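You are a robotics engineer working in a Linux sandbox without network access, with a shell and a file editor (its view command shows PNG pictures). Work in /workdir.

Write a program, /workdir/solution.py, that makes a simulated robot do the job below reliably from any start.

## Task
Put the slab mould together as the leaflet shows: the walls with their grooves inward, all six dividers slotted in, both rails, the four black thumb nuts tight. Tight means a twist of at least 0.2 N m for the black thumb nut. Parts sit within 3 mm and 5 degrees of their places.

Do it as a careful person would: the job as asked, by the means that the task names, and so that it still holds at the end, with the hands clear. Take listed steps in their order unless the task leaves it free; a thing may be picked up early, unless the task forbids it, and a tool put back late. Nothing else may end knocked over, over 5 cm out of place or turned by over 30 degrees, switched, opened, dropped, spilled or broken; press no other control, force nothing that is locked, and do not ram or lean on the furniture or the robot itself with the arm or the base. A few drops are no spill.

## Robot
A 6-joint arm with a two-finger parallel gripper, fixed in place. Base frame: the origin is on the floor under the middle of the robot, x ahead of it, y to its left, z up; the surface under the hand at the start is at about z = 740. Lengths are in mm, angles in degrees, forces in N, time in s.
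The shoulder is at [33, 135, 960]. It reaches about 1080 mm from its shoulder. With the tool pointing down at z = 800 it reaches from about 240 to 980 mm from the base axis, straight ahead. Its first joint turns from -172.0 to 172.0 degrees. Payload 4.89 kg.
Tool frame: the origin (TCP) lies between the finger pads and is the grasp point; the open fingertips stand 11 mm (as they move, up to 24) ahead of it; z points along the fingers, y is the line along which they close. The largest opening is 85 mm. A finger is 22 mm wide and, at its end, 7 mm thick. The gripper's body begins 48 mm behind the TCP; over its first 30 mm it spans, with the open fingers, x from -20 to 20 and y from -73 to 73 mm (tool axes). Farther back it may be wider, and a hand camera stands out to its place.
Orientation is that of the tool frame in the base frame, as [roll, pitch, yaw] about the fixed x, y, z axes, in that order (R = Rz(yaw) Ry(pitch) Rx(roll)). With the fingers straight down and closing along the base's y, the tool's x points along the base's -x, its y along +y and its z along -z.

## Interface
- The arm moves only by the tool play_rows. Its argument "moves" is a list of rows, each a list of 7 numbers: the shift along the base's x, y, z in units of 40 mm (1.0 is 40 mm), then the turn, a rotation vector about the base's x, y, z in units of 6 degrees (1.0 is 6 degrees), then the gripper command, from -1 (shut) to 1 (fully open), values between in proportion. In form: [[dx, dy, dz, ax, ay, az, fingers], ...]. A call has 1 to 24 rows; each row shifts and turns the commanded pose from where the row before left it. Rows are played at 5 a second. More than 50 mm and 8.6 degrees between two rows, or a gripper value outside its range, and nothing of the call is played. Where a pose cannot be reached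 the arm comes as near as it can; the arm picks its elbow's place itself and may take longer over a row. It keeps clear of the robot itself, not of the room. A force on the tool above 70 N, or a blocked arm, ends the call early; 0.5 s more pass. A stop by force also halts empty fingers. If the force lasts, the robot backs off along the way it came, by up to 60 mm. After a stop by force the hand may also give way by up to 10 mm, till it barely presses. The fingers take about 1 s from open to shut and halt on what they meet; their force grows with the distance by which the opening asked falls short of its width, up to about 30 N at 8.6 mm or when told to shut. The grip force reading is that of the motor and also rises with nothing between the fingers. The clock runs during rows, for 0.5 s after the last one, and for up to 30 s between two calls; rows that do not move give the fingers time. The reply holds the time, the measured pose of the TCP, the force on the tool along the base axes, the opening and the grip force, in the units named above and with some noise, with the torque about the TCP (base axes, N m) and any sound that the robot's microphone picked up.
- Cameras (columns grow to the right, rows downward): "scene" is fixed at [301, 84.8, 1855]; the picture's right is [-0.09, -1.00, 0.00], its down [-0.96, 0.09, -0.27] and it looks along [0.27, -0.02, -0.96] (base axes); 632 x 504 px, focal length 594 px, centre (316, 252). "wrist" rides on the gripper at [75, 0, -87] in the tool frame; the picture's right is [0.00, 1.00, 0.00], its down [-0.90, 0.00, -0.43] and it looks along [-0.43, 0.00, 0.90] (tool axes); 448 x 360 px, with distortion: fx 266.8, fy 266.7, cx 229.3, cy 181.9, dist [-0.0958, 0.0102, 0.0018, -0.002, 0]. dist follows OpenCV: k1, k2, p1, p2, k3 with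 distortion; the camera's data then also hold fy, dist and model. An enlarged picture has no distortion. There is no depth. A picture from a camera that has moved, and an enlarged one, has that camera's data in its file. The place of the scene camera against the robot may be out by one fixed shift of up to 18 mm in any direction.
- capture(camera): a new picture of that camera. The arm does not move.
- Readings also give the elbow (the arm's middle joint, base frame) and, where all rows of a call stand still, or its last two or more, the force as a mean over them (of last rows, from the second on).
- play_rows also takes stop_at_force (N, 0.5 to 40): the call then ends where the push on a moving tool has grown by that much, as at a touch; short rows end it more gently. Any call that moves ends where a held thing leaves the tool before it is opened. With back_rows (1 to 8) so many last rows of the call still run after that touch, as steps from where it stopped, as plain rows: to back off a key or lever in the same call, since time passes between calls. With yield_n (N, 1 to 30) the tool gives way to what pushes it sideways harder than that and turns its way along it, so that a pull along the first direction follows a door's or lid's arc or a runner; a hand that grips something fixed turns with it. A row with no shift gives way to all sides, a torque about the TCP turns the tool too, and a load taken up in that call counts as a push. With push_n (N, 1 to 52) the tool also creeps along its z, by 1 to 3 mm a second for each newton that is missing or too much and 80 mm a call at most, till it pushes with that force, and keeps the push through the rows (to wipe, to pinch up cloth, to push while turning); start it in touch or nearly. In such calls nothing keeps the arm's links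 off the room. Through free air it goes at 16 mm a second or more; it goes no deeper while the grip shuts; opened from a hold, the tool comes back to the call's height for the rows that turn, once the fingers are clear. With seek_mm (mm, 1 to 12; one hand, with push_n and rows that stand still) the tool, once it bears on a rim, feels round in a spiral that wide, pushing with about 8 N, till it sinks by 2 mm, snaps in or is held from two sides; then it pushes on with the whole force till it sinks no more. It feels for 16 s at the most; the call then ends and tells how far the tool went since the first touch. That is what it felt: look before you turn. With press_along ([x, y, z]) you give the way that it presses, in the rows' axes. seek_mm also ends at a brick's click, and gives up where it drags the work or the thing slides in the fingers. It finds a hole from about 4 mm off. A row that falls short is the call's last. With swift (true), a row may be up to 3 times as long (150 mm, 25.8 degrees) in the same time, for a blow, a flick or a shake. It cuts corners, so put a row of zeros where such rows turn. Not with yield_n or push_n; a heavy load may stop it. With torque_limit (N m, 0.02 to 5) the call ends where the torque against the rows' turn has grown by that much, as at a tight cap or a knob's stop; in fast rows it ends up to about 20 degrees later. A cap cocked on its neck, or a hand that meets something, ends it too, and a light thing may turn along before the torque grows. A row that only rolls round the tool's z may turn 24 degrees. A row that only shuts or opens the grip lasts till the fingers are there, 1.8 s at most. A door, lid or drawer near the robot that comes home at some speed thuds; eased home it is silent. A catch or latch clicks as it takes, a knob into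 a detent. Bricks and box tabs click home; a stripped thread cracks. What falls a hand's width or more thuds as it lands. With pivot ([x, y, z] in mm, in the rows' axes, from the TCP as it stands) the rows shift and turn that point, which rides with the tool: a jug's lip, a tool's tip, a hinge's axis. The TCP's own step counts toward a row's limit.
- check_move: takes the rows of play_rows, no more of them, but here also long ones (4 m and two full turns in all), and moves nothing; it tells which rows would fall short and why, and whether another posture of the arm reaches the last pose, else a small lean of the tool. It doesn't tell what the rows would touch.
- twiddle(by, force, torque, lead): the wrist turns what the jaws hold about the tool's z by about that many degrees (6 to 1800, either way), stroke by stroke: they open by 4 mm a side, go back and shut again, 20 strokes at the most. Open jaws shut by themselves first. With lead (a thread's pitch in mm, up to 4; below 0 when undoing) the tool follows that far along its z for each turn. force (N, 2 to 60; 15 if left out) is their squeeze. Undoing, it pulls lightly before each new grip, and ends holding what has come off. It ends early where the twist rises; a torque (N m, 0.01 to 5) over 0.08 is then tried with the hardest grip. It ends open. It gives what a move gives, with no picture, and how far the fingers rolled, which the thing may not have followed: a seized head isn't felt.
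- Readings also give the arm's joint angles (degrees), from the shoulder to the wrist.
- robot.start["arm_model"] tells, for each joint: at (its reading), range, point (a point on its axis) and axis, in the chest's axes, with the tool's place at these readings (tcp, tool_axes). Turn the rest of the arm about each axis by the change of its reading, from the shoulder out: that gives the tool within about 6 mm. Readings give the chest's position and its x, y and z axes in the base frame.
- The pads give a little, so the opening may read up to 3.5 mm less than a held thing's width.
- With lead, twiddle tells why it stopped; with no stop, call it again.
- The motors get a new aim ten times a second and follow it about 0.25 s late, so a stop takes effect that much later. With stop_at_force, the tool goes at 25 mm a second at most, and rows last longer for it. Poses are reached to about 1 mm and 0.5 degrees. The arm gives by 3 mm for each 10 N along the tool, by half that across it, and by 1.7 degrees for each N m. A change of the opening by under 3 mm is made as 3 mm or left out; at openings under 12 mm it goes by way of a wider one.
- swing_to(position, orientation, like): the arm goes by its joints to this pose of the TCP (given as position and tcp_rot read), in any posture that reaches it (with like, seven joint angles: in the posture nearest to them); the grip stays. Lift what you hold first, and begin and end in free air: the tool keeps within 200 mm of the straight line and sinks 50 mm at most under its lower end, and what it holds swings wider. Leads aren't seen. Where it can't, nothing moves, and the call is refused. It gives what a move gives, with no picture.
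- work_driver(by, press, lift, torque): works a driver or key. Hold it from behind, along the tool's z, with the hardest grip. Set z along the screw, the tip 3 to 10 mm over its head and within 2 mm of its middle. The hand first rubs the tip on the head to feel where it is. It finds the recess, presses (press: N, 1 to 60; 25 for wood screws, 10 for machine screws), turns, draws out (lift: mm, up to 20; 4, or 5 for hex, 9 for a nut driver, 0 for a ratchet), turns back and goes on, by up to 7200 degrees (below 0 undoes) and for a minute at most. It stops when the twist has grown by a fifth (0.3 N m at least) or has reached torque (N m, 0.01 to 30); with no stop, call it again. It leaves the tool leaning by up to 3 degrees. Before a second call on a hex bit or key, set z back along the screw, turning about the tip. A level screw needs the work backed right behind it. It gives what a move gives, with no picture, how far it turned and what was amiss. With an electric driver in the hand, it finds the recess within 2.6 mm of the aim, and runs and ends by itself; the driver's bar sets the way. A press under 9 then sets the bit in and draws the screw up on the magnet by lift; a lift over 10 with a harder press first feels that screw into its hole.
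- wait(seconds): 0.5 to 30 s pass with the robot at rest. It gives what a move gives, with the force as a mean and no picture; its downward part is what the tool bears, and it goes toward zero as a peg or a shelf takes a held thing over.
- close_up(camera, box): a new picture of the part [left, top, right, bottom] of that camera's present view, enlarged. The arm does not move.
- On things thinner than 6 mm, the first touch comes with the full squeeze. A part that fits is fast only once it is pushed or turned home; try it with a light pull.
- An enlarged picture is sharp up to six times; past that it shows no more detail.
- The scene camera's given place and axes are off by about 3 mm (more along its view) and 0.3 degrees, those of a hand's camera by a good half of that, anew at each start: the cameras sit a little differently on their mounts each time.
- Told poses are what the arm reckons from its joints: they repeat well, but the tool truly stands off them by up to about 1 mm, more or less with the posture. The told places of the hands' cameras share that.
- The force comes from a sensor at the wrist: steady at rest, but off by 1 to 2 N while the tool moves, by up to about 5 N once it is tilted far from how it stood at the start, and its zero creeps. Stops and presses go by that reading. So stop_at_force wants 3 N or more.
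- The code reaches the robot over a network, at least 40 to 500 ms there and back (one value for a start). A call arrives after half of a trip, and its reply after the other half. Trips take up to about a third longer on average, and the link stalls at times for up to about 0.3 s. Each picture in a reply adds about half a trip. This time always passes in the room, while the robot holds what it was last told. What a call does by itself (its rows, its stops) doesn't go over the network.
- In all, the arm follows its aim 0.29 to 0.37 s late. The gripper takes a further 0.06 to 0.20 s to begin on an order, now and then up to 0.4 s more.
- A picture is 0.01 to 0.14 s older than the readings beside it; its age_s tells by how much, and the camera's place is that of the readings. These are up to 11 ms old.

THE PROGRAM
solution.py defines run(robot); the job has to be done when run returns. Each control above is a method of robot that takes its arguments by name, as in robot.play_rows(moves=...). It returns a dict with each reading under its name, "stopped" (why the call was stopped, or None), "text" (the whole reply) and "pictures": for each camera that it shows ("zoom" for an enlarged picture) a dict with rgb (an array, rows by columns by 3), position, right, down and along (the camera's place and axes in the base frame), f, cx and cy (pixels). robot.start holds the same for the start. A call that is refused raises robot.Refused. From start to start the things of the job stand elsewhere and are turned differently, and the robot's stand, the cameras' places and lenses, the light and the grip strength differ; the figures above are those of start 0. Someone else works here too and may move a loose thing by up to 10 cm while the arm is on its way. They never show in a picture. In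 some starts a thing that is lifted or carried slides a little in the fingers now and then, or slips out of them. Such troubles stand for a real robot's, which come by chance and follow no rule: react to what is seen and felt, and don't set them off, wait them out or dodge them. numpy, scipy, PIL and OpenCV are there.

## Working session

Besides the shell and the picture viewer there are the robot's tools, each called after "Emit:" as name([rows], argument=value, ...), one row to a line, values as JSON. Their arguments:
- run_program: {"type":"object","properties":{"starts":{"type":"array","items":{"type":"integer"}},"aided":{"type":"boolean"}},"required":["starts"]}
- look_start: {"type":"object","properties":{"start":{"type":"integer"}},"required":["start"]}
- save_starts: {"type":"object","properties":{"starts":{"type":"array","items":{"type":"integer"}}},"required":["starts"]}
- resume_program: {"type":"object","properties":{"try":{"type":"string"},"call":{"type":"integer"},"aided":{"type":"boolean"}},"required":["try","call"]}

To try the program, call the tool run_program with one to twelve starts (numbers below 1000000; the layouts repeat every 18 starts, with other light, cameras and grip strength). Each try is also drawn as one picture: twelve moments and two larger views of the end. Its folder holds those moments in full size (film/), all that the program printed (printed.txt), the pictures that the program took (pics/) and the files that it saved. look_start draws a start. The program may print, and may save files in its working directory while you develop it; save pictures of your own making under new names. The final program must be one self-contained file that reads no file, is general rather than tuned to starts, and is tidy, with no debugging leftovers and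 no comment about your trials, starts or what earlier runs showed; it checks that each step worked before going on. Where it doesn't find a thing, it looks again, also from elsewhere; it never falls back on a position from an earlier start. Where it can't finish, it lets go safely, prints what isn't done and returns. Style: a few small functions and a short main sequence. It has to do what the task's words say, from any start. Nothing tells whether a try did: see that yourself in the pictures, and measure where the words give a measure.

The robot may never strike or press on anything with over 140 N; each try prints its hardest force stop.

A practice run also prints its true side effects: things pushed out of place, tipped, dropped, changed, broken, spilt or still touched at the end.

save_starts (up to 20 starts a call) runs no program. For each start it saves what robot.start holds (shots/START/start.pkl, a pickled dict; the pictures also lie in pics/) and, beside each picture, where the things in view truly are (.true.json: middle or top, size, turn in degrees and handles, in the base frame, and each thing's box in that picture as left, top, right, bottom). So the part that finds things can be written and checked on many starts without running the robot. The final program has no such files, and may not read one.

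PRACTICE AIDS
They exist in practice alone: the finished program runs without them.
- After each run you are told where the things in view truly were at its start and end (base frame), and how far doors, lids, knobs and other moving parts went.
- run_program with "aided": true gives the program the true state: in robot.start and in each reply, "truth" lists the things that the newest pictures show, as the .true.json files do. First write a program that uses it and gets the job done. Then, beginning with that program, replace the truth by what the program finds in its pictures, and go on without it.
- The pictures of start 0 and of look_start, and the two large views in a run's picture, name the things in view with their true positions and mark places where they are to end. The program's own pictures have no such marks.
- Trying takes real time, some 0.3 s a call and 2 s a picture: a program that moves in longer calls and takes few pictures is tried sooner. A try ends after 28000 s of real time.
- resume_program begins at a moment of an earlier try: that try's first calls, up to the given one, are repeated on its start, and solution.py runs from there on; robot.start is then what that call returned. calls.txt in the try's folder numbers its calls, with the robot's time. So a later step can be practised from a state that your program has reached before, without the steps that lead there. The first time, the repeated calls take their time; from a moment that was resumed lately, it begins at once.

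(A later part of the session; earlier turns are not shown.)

```bash
cd /workdir && cat src/a_geom.py src/b_vision.py src/c_arm.py
```

```text
import itertools
from contextlib import suppress
from functools import cache
from typing import NamedTuple

import cv2
import numpy as np
from scipy.optimize import least_squares
from scipy.spatial.transform import Rotation

TABLE = 740.0           # height of the bench
FLOOR = TABLE + 19.5    # height of the mould's floor
STUD_X, STUD_Y, STUD_TOP = 116.0, 93.5, 68.5


class Trouble(Exception):
    """A step went wrong in a way that calls for another look."""


class Stuck(Exception):
    """The job can't go on."""


# ---------------------------------------------------------------- poses

def pose(x=0.0, y=0.0, z=0.0, yaw=0.0, pitch=0.0, roll=0.0):
    T = np.eye(4)
    T[:3, :3] = Rotation.from_euler('xyz', [roll, pitch, yaw], degrees=True).as_matrix()
    T[:3, 3] = x, y, z
    return T


def twist(d):
    """The pose for a shift (mm) and a rotation vector (degrees), or a pose for each row of them."""
    T = np.tile(np.eye(4), d.shape[:-1] + (1, 1))
    T[..., :3, :3], T[..., :3, 3] = Rotation.from_rotvec(d[..., 3:], degrees=True).as_matrix(), d[..., :3]
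    return T


def untwist(T):
    return np.r_[T[:3, 3], Rotation.from_matrix(T[:3, :3]).as_rotvec(degrees=True)]


def apply(T, points):
    return np.asarray(points, float) @ T[:3, :3].T + T[:3, 3]


def bearing_of(v):
    return np.degrees(np.arctan2(v[1], v[0]))


def yaw_of(T):
    return bearing_of(T[:2, 0])


def level(T, z):
    return pose(*T[:2, 3], z, yaw_of(T))


def unit(v):
    return v / np.maximum(np.linalg.norm(v, axis=-1, keepdims=True), 1e-9)


def wrap(angle):
    return (angle + 180.0) % 360.0 - 180.0


def tilt_of(T):
    return np.degrees(np.arccos(np.clip(T[2, 2], -1, 1)))


def grid_over(box, step=np.inf):
    axes = [np.linspace(a, b, int((b - a) / step) + 2) for a, b in zip(*box)]
    return np.array(list(itertools.product(*axes)))


inv, norm = np.linalg.inv, np.linalg.norm


# ---------------------------------------------------------------- the parts

class Shape:
    """A kind of part. Its origin is the middle of its top, x its length, +y its grooved side.

    cuts are (x, width) of grooves `deep` into the +y side, or of slots from height slot[0] to slot[1].
    colour is (warmth, greenness, weight of brightness); rest is the height of its top as laid out.
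    hold is where it is best gripped: how far off its middle, and how far down the fingertips reach.
    """

    def __init__(self, name, size, colour, rest, hold=None, cuts=(), deep=0.0, slot=None, holes=(), bevel=0.0):
        self.name, self.size, self.colour, self.rest = name, np.array(size, float), colour, rest
        self.hold, self.cuts, self.deep, self.bevel = hold, cuts, deep, bevel
        a, b, h = size[0] / 2, size[1] / 2, size[2]
        ends = [-a] + [x + s * w / 2 for x, w in cuts for s in (-1, 1)] + [a]
        boxes = [[(x0, -b, -h), (x1, b, 0)] for x0, x1 in zip(ends[::2], ends[1::2])]
        if cuts:
            low, high = slot or (-h, 0)
            boxes.append([(-a, -b, low), (a, b - deep, high)])
        self.boxes, self.hull = np.array(boxes, float), np.array([[(-a, -b, -h), (a, b, 0)]])
        self.cores = self.boxes + np.array([[bevel] * 3, [-bevel] * 3])
        self.edges = np.vstack([box_edges(*core) for core in self.cores])
        marks = [ring(x, y, r, -1) for x, y, r in holes]
        if deep or (slot and slot[1] < 0):
            for x, w in cuts:
                for s in (-1, 1):
                    marks.append(line((x + s * w / 2, b - (deep or 2 * b) + 1, 0), (x + s * w / 2, b - 1, 0),
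                                      (-s, 0, 0), 0.5))
        self.marks = np.vstack(marks) if marks else np.zeros((0, 9))
        spots = ([(b - k, 0) for k in (1.5, 2.5, 3.5)] if deep or not slot else
                 [(0, z) for z in np.linspace(2, 18, 5) * (1 if slot[1] == 0 else -1) - h * (slot[1] == 0)])
        self.hollows = np.array([(x + dx, y, z) for x, _ in cuts for dx in (-1, 0, 1) for y, z in spots])


def line(p, q, outward=(0, 0, 0), step=2.0):
    """Rows of (point, tangent, outward direction) along a line."""
    p, q = np.array(p, float), np.array(q, float)
    n = int(np.clip(norm(q - p) / step, 5, 70))
    points = p + (np.arange(n)[:, None] + 1) / (n + 1) * (q - p)
    return np.hstack([points, np.tile(np.r_[unit(q - p), outward], (n, 1))])


def ring(x, y, r, sign):
    a = np.radians(np.arange(0, 360, 15 if sign < 0 else 5))
    c, s, o = np.cos(a), np.sin(a), np.zeros(len(a))
    return np.stack([x + r * c, y + r * s, o, -s, c, o, sign * c, sign * s, o], 1)


def box_edges(low, high):
    corners = list(itertools.product(*zip(low, high)))
    return np.vstack([line(p, q, step=2.0 if p[0] != q[0] or p[2] != q[2] else 0.7)
                      for p, q in itertools.combinations(corners, 2) if np.sum(np.not_equal(p, q)) == 1])


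WOOD = (0.48, 0.08, 1.0)
BASE = Shape('base', (290, 230, 0.6), (-0.025, 0.045, 3.0), FLOOR)
LONG_WALL = Shape('long wall', (264, 24, 45), WOOD, TABLE + 45, (34, 29), [(-STUD_X, 17.2), (STUD_X, 17.2)],
                  deep=5, holes=[(-STUD_X, -2.5, 3.65), (STUD_X, -2.5, 3.65)])
END_WALL = Shape('end wall', (166, 16, 45), WOOD, TABLE + 45, (0, 29), [(-27, 5.2), (27, 5.2)], deep=5, bevel=1.0)
LONG_DIVIDER = Shape('long divider', (223.4, 4, 44), (-0.55, 0.035, 1.0), TABLE + 51, (0, 21),
                     [(x, 6.5) for x in (-66, -22, 22, 66)], slot=(-44, -23), bevel=0.5)
CROSS_DIVIDER = Shape('cross divider', (155.6, 4, 44), (-0.01, -0.01, 3.0), TABLE + 51, (0, 21),
                      [(-27, 5), (27, 5)], slot=(-21, 0), bevel=0.5)
RAIL = Shape('rail', (212, 20, 9), (0.68, 0.01, 0.0), TABLE + 21, (10, 7.5),
             holes=[(-STUD_Y, 0, 3.85), (STUD_Y, 0, 3.85)], bevel=0.4)
NUT = Shape('thumb nut', (25, 25, 16), (-0.02, -0.01, -2.0), TABLE + 16, (0, 14))
LEAFLET = Shape('leaflet', (420, 20, 0.6), (0.0, 0.0, 3.0), TABLE)
SEAM = Shape('foot of the side wall', (640, 14, 0.6), (0.0, 0.0, -10.0), TABLE)
RIM = Shape('long wall in its place', LONG_WALL.size, WOOD, FLOOR + 45)
WALLS, DIVIDERS = (LONG_WALL, END_WALL), (LONG_DIVIDER, CROSS_DIVIDER)
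CORNERS = [(sx * STUD_X, sy * STUD_Y) for sx, sy in ((1, 1), (-1, -1), (1, -1), (-1, 1))]
BASE_BOXES = np.array([[(-145, -115, -20), (145, 115, 0)]] +
                      [[(x - 3, y - 3, 0), (x + 3, y + 3, STUD_TOP)] for x, y in CORNERS])
CELL_BOXES = np.array([[(-STUD_X, -STUD_Y, 0), (STUD_X, STUD_Y, 45)]])

# A leaflet's frame: the middle of its foot, with y to the back. It leans back, here as a flight of steps.
BOARD_BOXES = np.array([[(-213, 10 * k - 3, 0), (213, 150, 19 * (k + 1))] for k in range(14)])
FRONT_BOXES = np.array([[(-2000, -2000, 0), (2000, -560, 50)]])  # where the bench ends
TABLE_BOXES = np.array([[(-2000, -2000, -50), (2000, 2000, 0)]])

# The stretch of rack or rest under each part that is laid out on one.
STAND_BOXES = {shape: np.array([[(-x, -y, 0), (x, y, z)]]) for shape, x, y, z in
               ((LONG_DIVIDER, 55, 20, 20), (CROSS_DIVIDER, 55, 20, 20), (RAIL, 65, 30, 12))}

# The room's frame: the bench's far left corner. The walls, room for switches on them, and the next workplace's leaflet.
ROOM_BOXES = np.array([[(0, 0, 0), (2000, 500, 900)], [(-500, -2000, 0), (0, 500, 900)], [(0, -2000, 290), (16, 0, 900)],
                       *(BOARD_BOXES + (1228, -190, 0))])
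WORK_BOXES = np.array([[(x, y - 100, 0), (x + 100, y, 0)] for x in range(10, 1100, 100) for y in range(-30, -900, -100)])

# The leaflet's steps: the part, its seats on the base, what it slots into, and how far down it slides.
STEPS = [(LONG_WALL, [pose(0, -91, 45), pose(0, 91, 45, 180)], None, STUD_TOP),
         (END_WALL, [pose(s * STUD_X, 0, 45, s * 90) for s in (-1, 1)], LONG_WALL, 45.0),
         (LONG_DIVIDER, [pose(0, y, 44) for y in (-27, 27)], END_WALL, 45.0),
         (CROSS_DIVIDER, [pose(x, 0, 44, 90) for x in (-22, 22, -66, 66)], LONG_DIVIDER, 45.0),
         (RAIL, [pose(s * STUD_X, 0, 54, 90) for s in (-1, 1)], None, STUD_TOP - 45),
         (NUT, [pose(x, y, 70) for x, y in CORNERS], None, STUD_TOP - 54)]


# ---------------------------------------------------------------- pictures

def tones(rgb):
    """Brightness, warmth and greenness on a log scale, which leaves the last two alone under shade."""
    r, g, b = np.moveaxis(np.log(rgb + 4.0), -1, 0)
    return np.stack([(r + g + b) / 3, r - b, g - (r + b) / 2], -1)


def grey_of(views):
    """The tones of the grey bench, which is most of what is light and smooth in wide pictures."""
    t = tones(cv2.blur(np.vstack([view.rgb for view in views]), (5, 5)))
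    rough = cv2.morphologyEx(t[..., 0], cv2.MORPH_GRADIENT, np.ones((15, 15)))
    return np.median(t[(rough < np.median(rough)) & (t[..., 0] > np.median(t[..., 0]) - 0.4)], 0)


def likeness(shape, t):
    """How much tones (taken against grey) look like that part; only differences of this matter."""
    warm, green, weight = shape.colour
    return weight * t[..., 0] - np.hypot((t[..., 1] - warm) / 0.2, (t[..., 2] - green) / 0.035)


class View:
    """A picture with its camera; `fix` corrects the told place of that camera."""

    def __init__(self, picture, grey, fix):
        self.rgb, self.grey, self.fix = picture['rgb'].astype(np.float32), grey, fix
        self.told = pose(*picture['position'])
        axes = np.column_stack([picture[k] for k in ('right', 'down', 'along')])
        self.told[:3, :3] = Rotation.from_matrix(axes).as_matrix()
        self.f, self.centre = picture['f'], np.array([picture['cx'], picture['cy']]) - 0.5
        self.size = np.array(self.rgb.shape[1::-1])

    @property
    def pose(self):
        return self.told @ self.fix

    @property
    def horizon(self):
        """The first row that the fingers can reach into."""
        return max(int(self.centre[1] + 0.12 * self.f), 0)

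    def project(self, points):
        p = apply(inv(self.pose), points)
        return p[..., :2] / np.maximum(p[..., 2:], 1.0) * self.f + self.centre

    def inside(self, uv, margin=0.0):
        return ((uv >= margin) & (uv <= self.size - 1 - margin)).all(-1)

    def sample(self, uv, image=None):
        uv = uv.astype(np.float32)
        return cv2.remap(self.rgb if image is None else image, uv[..., 0], uv[..., 1], cv2.INTER_LINEAR,
                         borderMode=cv2.BORDER_REPLICATE)


def reach_of_rays(boxes, T, eye, points, grow=0.0):
    """Where each ray from the eye through a point first meets the boxes: 1 is at the point, inf a miss."""
    back = inv(T)
    origin = apply(back, eye)
    step = apply(back, points) - origin
    step[abs(step) < 1e-9] = 1e-9
    low = (boxes[:, None, 0] - grow - origin) / step
    high = (boxes[:, None, 1] + grow - origin) / step
    enter, leave = np.minimum(low, high).max(-1), np.maximum(low, high).min(-1)
    return np.where((enter < leave) & (leave > 0), enter, np.inf).min(0)


def outline(shape, eye):
    """Rows of (point, tangent, outward) along the edges of a part that show from the eye, all in its frame."""
    if shape is NUT:
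        rim = ring(0, 0, shape.size[0] / 2 + 0.3, 1)
        rim[:, 2] = np.where(((eye - rim[:, :3]) * rim[:, 6:]).sum(1) > 0, -10.3, -0.8)
        return rim
    points, tangents = shape.edges[:, :3], shape.edges[:, 3:6]
    across = unit(np.cross(tangents, points - eye))
    found = [shape.marks] if eye[2] > 0 else []
    for out in (across, -across):
        clear = [np.isinf(reach_of_rays(shape.cores, np.eye(4), eye, points + d * out))
                 for d in (0.05, shape.bevel + 1.0, -0.05)]
        found.append(np.hstack([points + shape.bevel * out, tangents, out])[clear[0] & clear[1] & ~clear[2]])
    return np.vstack(found)


def showing(pieces, T, eye, blockers):
    """For each (shape, place) of a group at T: the shape and its unhidden outline in the group's frame."""
    for shape, place in pieces:
        rows = outline(shape, apply(inv(T @ place), eye))
        rows = np.hstack([apply(place, rows[:, :3]), rows[:, 3:6] @ place[:3, :3].T, rows[:, 6:] @ place[:3, :3].T])
        others = [(s.boxes, T @ p) for s, p in pieces if p is not place and s is not BASE]
        for boxes, where in list(blockers) + others:
            rows = rows[reach_of_rays(boxes, where, eye, apply(T, rows[:, :3]), 1.0) > 1.0]
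        yield shape, rows


def alone(shape):
    return [(shape, np.eye(4))]


class Traces:
    """Colour profiles across the expected outline of a part in one view, and how edge-like each spot is."""

    def __init__(self, shape, rows, T, view, span):
        self.view, self.points, self.slack = view, rows[:, :3], 0.5 * (shape is NUT)
        self.uv = view.project(apply(T, self.points))
        along, out = (view.project(apply(T, self.points + 0.1 * rows[:, k:k + 3])) - self.uv for k in (3, 6))
        along = unit(along)
        self.normal = unit(out - along * (out * along).sum(1, keepdims=True))
        self.mm = apply(inv(view.pose) @ T, self.points)[:, 2] / view.f
        self.half = int(np.clip(span / np.median(self.mm), 3, 200)) + 6
        grid = self.uv[:, None] + np.arange(-self.half, self.half + 1)[:, None] * self.normal[:, None]
        self.rgb = np.mean([view.sample(grid + k * along[:, None]) for k in (-2, -1, 0, 1, 2)], 0)
        like = likeness(shape, tones(self.rgb) - view.grey).astype(np.float32)
        step = cv2.filter2D(like, -1, np.float32([[1, 2, 1, 0, -1, -2, -1]]) / 4, borderType=cv2.BORDER_REPLICATE)
        self.step = np.maximum(step, 0) * view.inside(grid, 2)

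    def offsets(self, T):
        """How far (px) the outline would lie outward of the traces' middles with the part at T."""
        return ((self.view.project(apply(T, self.points)) - self.uv) * self.normal).sum(1)

    def slopes(self, T):
        return (np.stack([self.offsets(T @ nudge) for nudge in NUDGES], 1) - self.offsets(T)[:, None]) / 0.05

    def pick(self, T, span):
        """The best edge within span (mm) of the outline at T: its offset (px) and its weight."""
        k, rows = np.arange(2 * self.half + 1), np.arange(len(self.uv))[:, None]
        away = (k - self.half - self.offsets(T)[:, None]) / np.maximum(span / self.mm, 1.5)[:, None]
        peaks = self.step >= cv2.dilate(self.step, np.ones((1, 3)))
        merit = np.minimum(self.step, 2.0) * peaks * np.exp(-0.5 * away ** 2) * (abs(away) < 2)
        best = 5 + merit[:, 5:-5].argmax(1)[:, None]
        near = self.rgb[rows, best + np.arange(-4, 5)]
        contrast = unit(near[:, 1:3].mean(1) - near[:, -3:-1].mean(1))
        fall = np.maximum(-np.diff((near * contrast[:, None]).sum(-1)), 0) * [0.3, 0.8, 1, 1, 1, 1, 0.8, 0.3]
        fine = (fall ** 2 * np.arange(-3.5, 4)).sum(1) / ((fall ** 2).sum(1) + 1e-6)
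        strength = self.step[rows, best][:, 0] * (merit[rows, best][:, 0] > 0)
        return best[:, 0] - self.half + fine, np.clip((strength - 0.25) / 0.5, 0, 1)


NUDGES = [twist(0.05 * d) for d in np.eye(6)]


def traces_of(pieces, T, views, blockers, span):
    """The views are all taken from one place."""
    traces = []
    for shape, rows in showing(pieces, T, views[0].pose[:3, 3], blockers) if views else ():
        for view in views:
            seen = rows[view.inside(view.project(apply(T, rows[:, :3])), 4)]
            if len(seen):
                traces.append(Traces(shape, seen, T, view, span))
    return traces


def lattice(*ranges):
    return np.array(list(itertools.product(*[np.linspace(-r, r, 15) if r else [0.0] for r in ranges])))


def search(pieces, T, views, blockers, steps):
    """The pose, one of those twists away from T, whose outline lies best on edges."""
    ranges = abs(steps).max(0)
    lever = np.radians(ranges[3:].max()) * pieces[0][0].size[0] / 2
    traces = traces_of(pieces, T, views, blockers, ranges[:3].max() + lever)
    score = -0.01 * norm(steps / np.maximum(ranges, 1e-9), axis=1) * (1 + sum(len(t.points) for t in traces))
    for t in traces:
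        blur = max(0.7, ranges[:3].max() / 14 / np.median(t.mm))
        wide = cv2.dilate(np.minimum(t.step, 1.5), np.ones((1, 2 * int(blur) + 1)))
        wide = cv2.GaussianBlur(wide, (2 * int(2 * blur) + 1, 1), blur)
        at = np.clip(np.rint(steps @ t.slopes(T).T).astype(int) + t.half, 0, 2 * t.half)
        score = score + wide[np.arange(len(wide)), at].sum(1)
    return T @ twist(steps[score.argmax()])


def fit(pieces, T, views, blockers, sigma):
    """Settles T on the edges, held to where it began by sigma. Gives the pose and the share of edge found."""
    prior, sigma, share = T, np.array(sigma, float), 0.0
    for spans in ((1.5, 1.0, 0.6), (0.5, 0.35, 0.25)):
        traces = traces_of(pieces, T, views, blockers, 2 * spans[0])
        for span in spans if traces else ():
            H = np.diag(1 / sigma ** 2)
            g = -H @ untwist(inv(prior) @ T)
            hits = []
            for t in traces:
                at, weight = t.pick(T, span + t.slack)
                miss, J = at - t.offsets(T), t.slopes(T)
                scale = np.maximum((span + 2 * t.slack) / t.mm, 0.6)
                w = weight / (1 + (miss / scale) ** 2) ** 2 / np.maximum(0.25 / t.mm, 1.0) ** 2
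                H, g = H + J.T @ (J * w[:, None]), g + J.T @ (w * miss)
                hits.append((weight > 0.3) & (abs(miss) < np.maximum((0.4 + t.slack) / t.mm, 1.0)))
            T, share = T @ twist(np.linalg.solve(H, g)), np.concatenate(hits).mean()
    return T, share


def find(pieces, T, views, blockers, reach, sigma):
    """Finds a group that lies level within reach (mm) of T. Gives its pose and the share of edge found."""
    turn = 0.0 if pieces[0][0] is NUT else 50.0 / pieces[0][0].size[0]
    for r in (reach, reach / 4) if reach > 4 else (reach,):
        T = search(pieces, T, views, blockers, lattice(r, r, 0, 0, 0, r * turn * 2))
    return fit(pieces, T, views, blockers, sigma)


def find_slid(shape, T, tcp, views, blockers):
    """Finds a part that was gripped at T. When it slides between the pads it sinks, and tips toward its heavy end."""
    off = 0.0 if shape is NUT else apply(inv(T), tcp)[0]
    tip = -off / (off ** 2 + 28 ** 2)
    way = np.array([tip * shape.hold[1] / 2, 0, -1, 0, np.degrees(tip), 0])
    for low, high in ((0, 13), (-2, 2)):
        T = search(alone(shape), T, views, blockers, np.linspace(low, high, 21)[:, None] * way)
    return fit(alone(shape), T, views, blockers, (0.7, 0.3, 1, 0.02, 0.01 + abs(off) / 25, 0.003 if shape is NUT else 0.3))


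def filled(shape, T, views):
    """How much like the part itself its cuts look. Of two ways round, the right one gives less."""
    points = apply(T, shape.hollows)
    seen = [view.sample(uv[None])[0, view.inside(uv, 2)] for view in views for uv in [view.project(points)]]
    return likeness(shape, tones(np.vstack(seen)) - views[0].grey).mean()


# ---------------------------------------------------------------- arm and hand camera

def downward(x, y, z, yaw):
    """The tool pointing down, with its x (the camera's side) toward yaw."""
    return pose(x, y, z, yaw, 0, 180)


def raised(T, dz):
    return pose(z=dz) @ T


def tip_of(opening):
    """How far the fingertips stand ahead of the TCP."""
    return 24.3 - 57.0 * (1 - np.sqrt(1 - ((opening / 2 - 5) / 57.0) ** 2))


def hand_boxes(opening):
    """The fingers and the hand's body as boxes in the tool's frame; the last one is the camera."""
    y, z = opening / 2, tip_of(opening)
    finger = np.array([[(-11, y, z - 15), (11, y + 8, z)], [(-12, y, z - 40), (12, y + 14, z - 15)],
                       [(-20, y - 2, z - 52), (20, y + 30, z - 34)], [(-20, y - 2, -80), (20, 73, z - 48)]])
    body = [[(-20, -40, -80), (20, 40, -48)], [(-68, -45, -160), (45, 45, -68)], [(45, -18, -125), (98, 18, -66)]]
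    return np.vstack([finger, np.sort(finger * [1, -1, 1], axis=1), body])


class Arm:
    def __init__(self, robot):
        self.robot, self.opening, self.bias = robot, 85.0, np.zeros(3)
        self.read(robot.start)
        self.lens = robot.start['pictures']['wrist']
        self.grey, self.fix = np.zeros(3), np.eye(4)
        self.mount = inv(self.pose) @ View(self.lens, self.grey, self.fix).told
        self.foot = np.add(robot.start['arm_model']['point'][0], robot.start['chest position'])

    def ask(self, control, **arguments):
        try:
            return getattr(self.robot, control)(**arguments)
        except self.robot.Refused as refusal:
            raise Trouble(str(refusal)) from None

    def read(self, reply):
        self.state, self.pose = reply, pose(*(reply['position'] + self.bias), *reply['tcp_rot'][::-1])
        return not reply['stopped']

    def joints(self, T):
        """For the tool at T: the first and last joint's angle, the wrist's middle and the forearm's end."""
        wrist = apply(T, (0, 0, -242))
        x, y = (wrist - self.foot)[:2]
        first = np.arctan2(y, x) - np.arcsin(min(134.0 / np.hypot(x, y), 1.0))
        side = np.array([-np.sin(first), np.cos(first), 0.0])
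        out = unit(np.cross(T[:3, 2], side))
        last = np.arctan2(out @ T[:3, 1], -out @ T[:3, 0])
        return np.degrees(first), np.degrees(last), wrist, wrist - 100 * out - 134 * side

    def wrist(self, T):
        """Points along the middle of the wrist's three housings."""
        _, _, wrist, forearm = self.joints(T)
        return np.vstack([np.linspace(apply(T, (0, 0, -150)), apply(T, (0, 0, -260)), 4), np.linspace(wrist, forearm, 5)])

    def reaches(self, T):
        _, last, _, forearm = self.joints(T)
        return abs(last) < 168 and 130 < norm(forearm - self.foot) < 809

    def row(self, start, end):
        turn = Rotation.from_matrix(end[:3, :3] @ start[:3, :3].T).as_rotvec(degrees=True)
        return np.r_[(end[:3, 3] - start[:3, 3]) / 40, turn / 6, self.opening / 42.5 - 1]

    def rows(self, poses, step=35.0, turn=8.0):
        rows = []
        for start, end in zip([self.pose] + poses, poses):
            whole = self.row(start, end)
            n = int(np.ceil(max(norm(whole[:3]) * 40 / step, norm(whole[3:6]) * 6 / turn, 0.5)))
            rows += [np.r_[whole[:6] / n, whole[6]].tolist()] * n
        return rows

    def still(self, count):
        return [self.row(np.eye(4), np.eye(4)).tolist()] * count

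    def play(self, rows, **options):
        """Plays the rows; says whether all of them ran. Only the touch that was asked for may end them early."""
        for k in range(0, len(rows), 24):
            if not self.read(self.ask('play_rows', moves=rows[k:k + 24], **options)):
                if 'left the tool' in self.state['stopped'] or not options:
                    raise Trouble(self.state['stopped'].split(';')[0])
                return False
        return True

    def move(self, *poses, step=35.0, rest=2, **options):
        return self.play(self.rows(list(poses), step) + self.still(rest), **options)

    def feel(self, goal, step=3.0, force=5.0):
        """Goes slowly toward the goal until it touches something; says whether it came all the way."""
        return self.move(goal, step=step, rest=0, stop_at_force=force)

    @property
    def lowest(self):
        """The height of the lowest fingertip."""
        return apply(self.pose, [(x, 0, tip_of(self.state['grip_width'])) for x in (-11, 11)])[:, 2].min()

    def between(self, start, end):
        """Poses from start to end that turn the hand the way round that its last joint allows."""
        spins = [first + 180 - last for first, last, *_ in map(self.joints, (start, end))]
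        tilts = [untwist(T @ inv(downward(0, 0, 0, spin)))[3:] for T, spin in zip((start, end), spins)]
        count, poses = int(abs(spins[1] - spins[0]) // 45) + 1, []
        for k in np.arange(1, count + 1) / count:
            place, tilt, spin = (a + k * (b - a) for a, b in ((start[:3, 3], end[:3, 3]), tilts, spins))
            poses.append(twist(np.r_[place, tilt]) @ downward(0, 0, 0, spin))
        return poses

    def settle(self, goal):
        """Comes to the goal finely. Tiny steps aren't followed, so an axis that is off swings out and back."""
        for k in range(9):
            self.locate()
            miss = self.row(self.pose, goal)[:6]
            off = abs(miss * [40, 40, 40, 6, 6, 6]) > (0.24, 0.24, 0.8, 0.2, 0.2, 0.08)
            if not off.any() or k == 8:
                print('  settle', (miss * [40, 40, 40, 6, 6, 6]).round(2), k)  # dbg
                return
            swing, fingers = off * [0.07, 0.07, 0.07, 0.2, 0.2, 0.25], self.still(1)[0][6]
            out = swing + off * miss * (0.6 if k else 1.0)
            self.play([[*out, fingers], *self.still(1), [*-swing, fingers], *self.still(2)])

    def agree(self, pairs):
        """Makes readings and pictures tell the same tool pose, from pairs (pose read, camera's told pose)."""
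        A = np.vstack([np.hstack([T[:3, :3], np.eye(3)[:, :2]]) for T, _ in pairs])
        v = np.linalg.lstsq(A, np.concatenate([(told - T)[:3, 3] for T, told in pairs]), rcond=None)[0]
        self.mount[:3, :3] = Rotation.from_matrix([(inv(T) @ told)[:3, :3] for T, told in pairs]).mean().as_matrix()
        self.mount[:3, 3], self.bias = v[:3], self.bias + [*v[3:], 0]

    def grip(self, opening):
        self.opening = opening
        self.play(self.still(6))
        return self.state['grip_width']

    @property
    def camera(self):
        return self.pose @ self.mount @ self.fix

    def pixels(self, points):
        """Where points lie in the hand camera's own, distorted picture."""
        p = apply(inv(self.camera), points)
        xy = np.clip(p[:, :2] / np.maximum(p[:, 2:], 1.0), -1.5, 1.5)
        k1, k2 = self.lens.get('dist', (0, 0))[:2]
        r = (xy ** 2).sum(1, keepdims=True)
        return xy * (1 + k1 * r + k2 * r * r) * self.lens['f'] + [self.lens['cx'], self.lens['cy']]

    def picture(self, box=None):
        box = [0, 0, *self.lens['rgb'].shape[1::-1]] if box is None else [int(v) for v in box]
        view = View(self.ask('close_up', camera='wrist', box=box)['pictures']['zoom'], self.grey, self.fix)
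        self.pose = view.told @ inv(self.mount)
        return view

    def locate(self):
        """A picture tells the hand's pose more finely than a move's readings do."""
        self.picture([200, 160, 250, 200])

    def glance(self):
        """A wide picture, without the part that the fingers reach into."""
        view = self.picture()
        view.size[1], view.rgb = view.horizon, view.rgb[:view.horizon]
        return view

    def look(self, pieces, T, blockers, zoom=2.5, margin=12):
        """Enlarged pictures that between them cover what shows of a group of parts at T."""
        points = np.vstack([rows[:, :3] for _, rows in showing(pieces, T, self.camera[:3, 3], blockers)])
        size = np.array(self.lens['rgb'].shape[1::-1])
        uv, tile, views = self.pixels(apply(T, points)), size / zoom, []
        uv = uv[((uv > 2) & (uv < size - 2)).all(1)]
        if not len(uv):
            return views
        low, high = np.maximum(uv.min(0) - margin, 0), np.minimum(uv.max(0) + margin, size)
        counts = np.ceil((high - low) / tile).astype(int)
        for cell in itertools.product(*map(range, counts)):
            middle = low + (np.array(cell) + 0.5) * (high - low) / counts
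            corner = np.clip(middle - tile / 2, 0, size - tile)
            if (abs(uv - middle) < (high - low) / counts / 2).all(1).sum() >= 8:
                views.append(self.picture(np.r_[corner, corner + tile]))
        return views

    def fingers(self):
        return [(hand_boxes(self.state['grip_width'])[:-2], self.pose)]
```

```bash
cd /workdir && cat src/d_survey.py src/d_tumbled.py src/e_plan.py
```

```text
# ---------------------------------------------------------------- finding things on the bench

def chart(shape, views, frame, count):
    """A square map of how much each spot looks like that part, at its top and lower down. Steep views count most.

    frame takes the map's pixels (column, row, 1) to places on the bench.
    """
    spots = np.dstack(np.meshgrid(range(count), range(count))) @ frame[:2, :2].T + frame[:2, 2]
    floor = likeness(shape, np.zeros(3)) - (2.0 if shape in DIVIDERS else 0.6)
    total, weights = 1e-6 * floor, 1e-6
    for view in views:
        rgb = cv2.GaussianBlur(view.rgb, (0, 0), np.clip(shape.size[1] / 18, 0.3, 1.4))
        like = np.maximum(likeness(shape, tones(rgb) - view.grey), floor).astype(np.float32)
        fade = cv2.distanceTransform(np.pad(np.ones(view.size[::-1] - 2, np.uint8), 1), cv2.DIST_C, 3).clip(0, 20)
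        lens = np.array([[view.f, 0, view.centre[0]], [0, view.f, view.centre[1]], [0, 0, 1]])
        layers = []
        for z in (shape.rest, shape.rest - 0.8 * shape.size[2]):
            H = lens @ inv(view.pose)[:3] @ np.insert(frame, 2, [0, 0, z], 0)
            layers.append(cv2.warpPerspective(np.dstack([like, fade]), H, (count, count),
                                              flags=cv2.INTER_LINEAR | cv2.WARP_INVERSE_MAP))
        column = np.minimum(*layers)
        like, fade = np.moveaxis(0.6 * layers[0] + 0.4 * column if shape in DIVIDERS else column, -1, 0)
        weight = fade / (1 + ((spots - view.pose[:2, 3]) ** 2).sum(-1) / 200 ** 2) ** 3
        total, weights = total + weight * like, weights + weight
    return (total / weights).astype(np.float32)


def contrast(shape, image, mm):
    """By how much the part's footprint, laid along the rows at each pixel, stands out from what is around it."""
    length, width = (int(v / mm) // 2 * 2 + 1 for v in shape.size[:2] * (0.7 if shape is NUT else 1.0))
    strip, gap = int(np.clip(width // 2, 2, 4)), 3.0 if shape is NUT else 1.5

    def mean(size, dx=0.0, dy=0.0):
        return np.roll(cv2.blur(image, size), (-round(dy), -round(dx)), (0, 1))

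    front, back = (mean((length, strip), dy=s * ((width + strip) / 2 + gap)) for s in (-1, 1))
    ends = np.maximum(*(mean((strip, width), dx=s * ((length + strip) / 2 + gap)) for s in (-1, 1)))
    sides = front if shape in (LEAFLET, SEAM) else np.maximum(front, back)
    return mean((length, width)) - (np.maximum(sides, ends) if shape is NUT else 0.75 * sides + 0.25 * ends)


def candidates(shape, views, near, radius, turn=90.0):
    """Poses within radius and turn of `near` at which that part may lie, as (merit, pose), the likeliest first."""
    mm = float(np.clip(shape.size[1] / 5, 1.3, 2.5 if shape is NUT else 5.0))
    count = int(2 * (radius + shape.size[0] / 2 + 20) / mm)
    half, near = (count - 1) / 2, level(near, shape.rest)
    image = chart(shape, views, near[np.ix_((0, 1, 3), (0, 1, 3))] @ [[mm, 0, -mm * half], [0, mm, -mm * half], [0, 0, 1]], count)
    if shape is LEAFLET:
        image = cv2.morphologyEx(image, cv2.MORPH_CLOSE, np.ones((21, 21)))
    found, kept = [], []
    for yaw in [0.0] if shape is NUT else np.arange(-turn, turn, np.degrees(4 * mm / shape.size[0])):
        turned = cv2.warpAffine(image, cv2.getRotationMatrix2D((half, half), yaw, 1.0), (count, count),
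                                borderMode=cv2.BORDER_REPLICATE)
        merit = contrast(shape, turned, mm)
        for row, column in np.argwhere((merit > 0.25) & (merit >= cv2.dilate(merit, np.ones((15, 15))))):
            if np.hypot(row - half, column - half) * mm < radius:
                found.append((merit[row, column], yaw, (column - half) * mm, (row - half) * mm))
    for merit, yaw, x, y in sorted(found, reverse=True)[:1000]:
        T = near @ pose(yaw=yaw) @ pose(x, y)
        if len(kept) < 16 and not any(covers(shape, K, T) for _, K in kept):
            kept.append((merit, T))
    return kept


def covers(shape, T, other):
    """Whether the middle of the other pose lies on the part at T."""
    return (abs(apply(inv(T), other[:3, 3])[:2]) < shape.size[:2] / 2 + 10).all()


def confirm(pieces, T, views):
    """Fits a candidate to its edges in the two views that show it best. Gives its pose and the share of edge found."""
    shape = pieces[0][0]
    points = apply(T, shape.edges[::10, :3])

    def flaws(view):
        return norm((view.pose - T)[:2, 3]) + 1000 * (1 - view.inside(view.project(points), 6).mean())

    sigma = (5, 5, 0.05, 0.02, 0.02, 0.01 if shape is NUT else 3)
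    fits = [find(pieces, T, [view], [], 5.0, sigma) for view in sorted(views, key=flaws)[:2]]
    return max(fits, key=lambda one: one[1])[0], np.mean([share for _, share in fits])


# ---------------------------------------------------------------- finding a part that lies any way up

# The range of tones in which each colour shows, and that of a nut's brass collar.
TONES = {WOOD: ((-1.3, 0.22, 0.03), (1, 0.9, 0.2)), LONG_DIVIDER.colour: ((-2, -1, -0.15), (1, -0.22, 0.15)),
         RAIL.colour: ((-1.3, 0.45, -0.08), (0.1, 1.2, 0.055)), NUT.colour: ((-4, -0.25, -0.15), (-0.6, 0.25, 0.04)),
         CROSS_DIVIDER.colour: ((0.2, -0.14, -0.06), (2, 0.14, 0.016))}
BRASS = (-1.3, 0.75, 0.15), (1, 3, 1)


def skin_of(shape):
    """Rows of (point, normal times weight) over a part's faces, along their rims, and over its collar if it has one."""
    if shape is NUT:
        out, up = ring(0, 0, 1, -1)[::2, :3], np.tile([0, 0, 1.0], (12, 1))
        faces = [(r * out + z * up, 2 * r * s * up) for r, z, s in ((6, 0, 1), (10, 0, 1), (10.5, -11, -1))]
        faces += [(12 * out + z * up, 35 * out) for z in (-3, -8)]
        rims = [(12.5 * out + z * up, 3 * n) for z, s in ((0, 1), (-11, -1)) for n in (out, s * up)]
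        return [np.vstack([np.hstack(rows) for rows in kind]) for kind in (faces, rims, [(5.5 * out - 16 * up, -30 * up)])]
    counts, axes = np.ceil(shape.size / (12, 9, 9)).astype(int), np.vstack([np.eye(3), -np.eye(3)])

    def spread(side, normal):
        cells = np.where(side, 1, counts)
        points = ((np.array(list(np.ndindex(*cells))) + 0.5) / cells - 0.5 + side / 2 - (0, 0, 0.5)) * shape.size
        return np.hstack([points, np.tile(normal * (shape.size / cells)[side == 0].prod(), (len(points), 1))])

    return [np.vstack([spread(normal, normal) for normal in axes]),
            np.vstack([spread(normal + side, normal) for normal in axes for side in axes if not normal[0] and not normal @ side])]


def covered(view, things, grow):
    """Which pixels show any of the things, which are (boxes, pose)."""
    mask = np.zeros(view.rgb.shape[:2], np.uint8)
    for boxes, T in things:
        for corners in (apply(T, grid_over(box + [[-grow], [grow]])) for box in boxes):
            if apply(inv(view.pose), corners)[:, 2].min() > 20:
                cv2.fillConvexPoly(mask, cv2.convexHull(view.project(corners).astype(np.int32)), 1)
    return mask > 0


def evidence(shape, view, room, alike, others):
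    """Maps, from -1 to 1, of where a view shows the part's colour, an edge and brass. Known things count for little."""
    t = (tones(cv2.GaussianBlur(view.rgb, (0, 0), 0.7)) - view.grey).astype(np.float32)
    own, brass = (np.clip((np.minimum(t - low, high - t) / (0.12, 0.1, 0.015)).min(-1), -1, 1).astype(np.float32)
                  for low, high in (TONES[shape.colour], BRASS))
    edge = np.minimum(cv2.morphologyEx(t, cv2.MORPH_GRADIENT, np.ones((3, 3)))[..., :2].max(-1) / 0.35, 1)
    known, same = covered(view, alike + others, 1.5), covered(view, alike, 2.5) | ~covered(view, [(WORK_BOXES, room)], 0)
    own[known] = np.maximum(own[known], -0.4)
    own[same], brass[same] = np.minimum(own[same], -0.05), 0
    maps = np.stack([own, np.where(known, 0.4 * edge, edge) - 0.2, brass])
    maps[:, view.horizon:] = 0
    return maps


def merits(shape, poses, shots):
    """For each pose, how much of the part (mm2) would lie on evidence for it, summed over the shots (view, evidence)."""
    total, skin = 0.0, skin_of(shape)
    for view, maps in shots:
        M = (inv(view.pose) @ poses).astype(np.float32)
        eyes = -(M[:, None, :3, 3] @ M[:, :3, :3])[:, 0]
        for kind, (rows, image) in enumerate(zip(skin, maps)):
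            p = M[:, :3, :3] @ rows[:, :3].T.astype(np.float32) + M[:, :3, 3:]
            seen = cv2.remap(image, *(p[:, k] / p[:, 2] * float(view.f) + float(view.centre[k]) for k in (0, 1)), cv2.INTER_LINEAR)
            facing = np.maximum(eyes @ rows[:, 3:].T - (rows[:, :3] * rows[:, 3:]).sum(1), 0) / norm(eyes, axis=1)[:, None]
            if kind == 1:
                facing = np.minimum(10 * facing, 3 * norm(rows[:, 3:], axis=1))
            elif shape is CROSS_DIVIDER:  # its steep faces are no lighter than the bench
                seen = np.maximum(seen, seen * np.clip(poses[:, 2, :3] @ unit(rows[:, 3:]).T, 0.15, 1) ** 2)
            total = total + (seen * facing).sum(1)
    lowest = (poses[:, 2, :3] @ skin[-1][:, :3].T).min(1) + poses[:, 2, 3]
    return total - np.maximum(TABLE - 1 - lowest, 0) * shape.size[0] * len(shots)


def anneal(shape, poses, shots, spread):
    """Breeds ever closer variants of the best of these poses. Gives the best one and its merit."""
    rng, middle = np.random.default_rng(0), pose(z=-shape.size[2] / 2)
    scales = np.r_[1.5, 1, 1, np.degrees(2 / np.array([shape.size[1:].max(), shape.size[0], shape.size[0]]))]
    for size in np.geomspace(spread, spread / 20, 22):
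        merit = merits(shape, poses, shots)
        best = poses[np.argsort(-merit)[:40]]
        steps = 2 * size * scales * rng.normal(size=(500, 6)) * rng.random((500, 6)) ** 2
        poses = np.concatenate([best, rng.choice(best, 500) @ middle @ twist(steps) @ inv(middle)])
    return best[0], merit.max()


def guess(shape, shots, near, radius):
    """The likeliest pose of the part within about that radius."""
    rng, (x, y, _) = np.random.default_rng(0), near
    spots = rng.uniform((x - radius, y - radius, TABLE + 2), (x + radius, y + radius, TABLE + 90), (int(radius * 1.5), 1000, 3))
    votes = sum(cv2.remap(cv2.dilate(maps[0], None), view.project(spots).astype(np.float32), None, cv2.INTER_LINEAR)
                for view, maps in shots)
    seeds, found = spots.reshape(-1, 3)[np.argsort(-votes.ravel())], []
    for count in (60, 600, 3000):
        turns = Rotation.from_euler('xyz', rng.uniform(-1, 1, (3000, 3)) * (180, 25, 180), degrees=True).as_rotvec(degrees=True)
        poses = twist(np.hstack([rng.choice(seeds[:count], 3000), turns])) @ pose(z=shape.size[2] / 2)
        found.append(anneal(shape, poses, shots, 5 if shape is NUT else 14))
    return max(found, key=lambda one: one[1])[0]


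def slotted(shape, T, views):
    """How plainly a divider's slots show where they would be with it at T."""
    steps = []
    for view in views:
        uv = view.project(apply(T, shape.hollows + np.array([[(0, 0, 0)], [(-7, 0, 0)], [(7, 0, 0)]])))
        slot, left, right = tones(view.sample(uv))[:, view.inside(uv, 2).all(0)]
        steps.append(np.minimum(norm(slot - left, axis=1), norm(slot - right, axis=1)))
    return np.concatenate(steps).sum()


def right_way_up(shape, T, views):
    """A box fits its outline turned over, too. A divider's slots tell which is its top."""
    ways = (T,) if shape is NUT else (T, T @ pose(z=-shape.size[2], roll=180))
    return max(ways, key=lambda way: slotted(shape, way, views) if shape in DIVIDERS else way[2, 2])


# ---------------------------------------------------------------- grips and room for the hand

CARRY = 905.0  # height of the TCP on its way: what it holds then clears the studs
LEAN = 42      # how far the hand can lean with its fingertips on the bench


def above(T):
    return raised(T, max(CARRY - T[2, 3], 0.0))


@cache
def hand_points(opening):
    return np.vstack([grid_over(box, 4 if box[1, 2] > 0 else 12) for box in hand_boxes(opening)])


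def clearance(points, obstacles):
    """The least distance from the points to any of the obstacles, which are (boxes, pose)."""
    least = np.inf
    for boxes, T in obstacles:
        p = apply(inv(T), points)
        least = min(least, norm(np.maximum(np.maximum(boxes[:, None, 0] - p, p - boxes[:, None, 1]), 0), axis=-1).min())
    return least


class Grip(NamedTuple):
    """A way to take a part: the tool's pose in the part's frame before the jaws close and after, and the width held."""
    cost: float
    before: np.ndarray
    after: np.ndarray
    width: float
    handy: bool = False

    @property
    def opening(self):
        return self.width + (10.0 if self.width > 40 else 16.0)


def tool_on(width, depth, side, along, pitch, roll):
    """The tool's pose over the middle of a face of that width, with the fingertips reaching that deep."""
    deep = depth - 11 * abs(np.sin(np.radians(pitch))) - width / 2 * abs(np.sin(np.radians(roll)))
    return pose(yaw=side) @ pose(along, 0, -deep / 2, 0, pitch, roll) @ downward(0, 0, tip_of(width) - deep / 2, 0)


def grips_of(shape):
    """The ways to grip an upright part. With a handy one it can be seated without a new grip."""
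    (best, depth), width = shape.hold, shape.size[1]
    if shape is NUT:
        ways = itertools.product(range(0, 360, 15), [0], range(-36, 37, 6), [0])
    elif shape in WALLS:
        alongs = best + np.arange(-100, 101, 20)
        ways = itertools.product((0, 180), alongs[abs(alongs) < 0.3 * shape.size[0]], range(-36, 37, 6), range(-12, 13, 4))
    else:
        ways = itertools.product((0, 180), [best], range(-24, 25, 4), (-3, 0, 3))
    for side, along, pitch, roll in ways:
        handy = abs(pitch) <= (0 if shape is NUT else 12 if shape in WALLS else 24) and abs(along - best) <= 20
        yield Grip(abs(along - best) / 15 + abs(pitch) / 5 + abs(roll) / 3, tool_on(width, depth, side, along, pitch, roll),
                   tool_on(width, depth, side, along, pitch, 0), width, handy)


def grabs_of(shape, T):
    """The ways to get hold of a box at T by any pair of its long faces."""
    alongs = np.arange(-4, 5) * shape.size[0] / 10
    for quarter in range(4):
        width, height = np.roll(shape.size[1:], quarter)
        face = pose(z=-shape.size[2] / 2, roll=90 * quarter) @ pose(z=height / 2)
        depths, rolls = ([min(height, 5)], [0]) if quarter % 2 else ({shape.hold[1], min(shape.hold[1], 11)}, range(-24, 25, 12))
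        ways = itertools.product(depths, (0, 180), alongs, range(-24, 25, 12), rolls) if (T @ face)[2, 2] > 0.2 else ()
        for depth, side, along, pitch, roll in ways:
            before, after = (face @ tool_on(width, depth, side, along, pitch, turn) for turn in (roll, 0))
            cost = (180 - tilt_of(T @ before)) / 10 + abs(along) / 20 + (abs(pitch) + abs(roll) - depth) / 6
            yield Grip(cost + 4 * (quarter > 0 and along != 0) + 5 * (quarter == 2), before, after, width)


def pinches_of(T):
    """The ways to get hold of a nut at T by its rim, the hand leaning as far toward the nut's top as there is room for."""
    head = apply(T, (0, 0, -5.5))
    for yaw, lean, (aside, deep) in itertools.product(range(0, 360, 10), range(-LEAN, LEAN + 1, 14), ((0, 7), (0, 4), (4, 4), (8, 3))):
        tool = pose(*head, yaw, lean) @ downward(-aside * np.sign(lean), 0, tip_of(NUT.size[1]) - deep, 0)
        grip = inv(T) @ tool
        if abs(grip[2, 1]) < 0.15:
            yield Grip((180 - tilt_of(grip)) / 3 + (aside - deep) / 4 + 10 * abs(grip[2, 1]), grip, grip, NUT.size[1])


def lie_for(shape, grip):
    """How nearly upright the hand can put down a part that it holds so: the part's turn against the level."""
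    axis = grip[1, :3] if shape is NUT else np.array([1, 0, 0])
    angles = [90] if shape in WALLS + DIVIDERS and abs(grip[1, 2]) > 0.7 else range(0, 181, 2)
    lies = [twist(np.r_[0, 0, 0, sign * angle * axis]) for angle in angles for sign in (1, -1)]
    return max(lies, key=lambda lie: min(tilt_of(lie @ inv(grip)), 179 - LEAN))


def ways_round(shape, seat):
    """The poses in which a part is right in that seat."""
    turns = [0] if shape in WALLS else range(0, 360, 30 if shape is NUT else 180)
    return [seat @ pose(yaw=turn) for turn in turns]


def seat_between(seat, mates):
    """The seat, moved into line with the nearest cut of each of two parts that are in place."""
    ends = []
    for shape, place in mates:
        y = shape.size[1] / 2 - shape.deep if shape.deep else 0
        cuts = apply(inv(seat) @ place, [(x, y, 0) for x, _ in shape.cuts])
        ends.append(cuts[abs(cuts[:, 1]).argmin(), :2])
    if len(ends) < 2:
        return seat
    a, b = sorted(ends, key=lambda end: end[0])
    return seat @ pose(*(a + b) / 2, 0, bearing_of(b - a))


def way_round(start, end):
    """The corners to go by from start to end, in the mould's frame, so as not to pass over its cells."""
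    corners = np.array([(150, 125), (-150, 125), (-150, -125), (150, -125)])

    def length(vias):
        path = np.vstack([np.linspace(a, b, 30) for a, b in zip([start, *vias], [*vias, end])])
        return norm(np.diff(path, axis=0), axis=1).sum() + 100 * (abs(path) < (114, 90)).all(1).sum()

    return min((vias for count in range(3) for vias in itertools.permutations(corners, count)), key=length)
```

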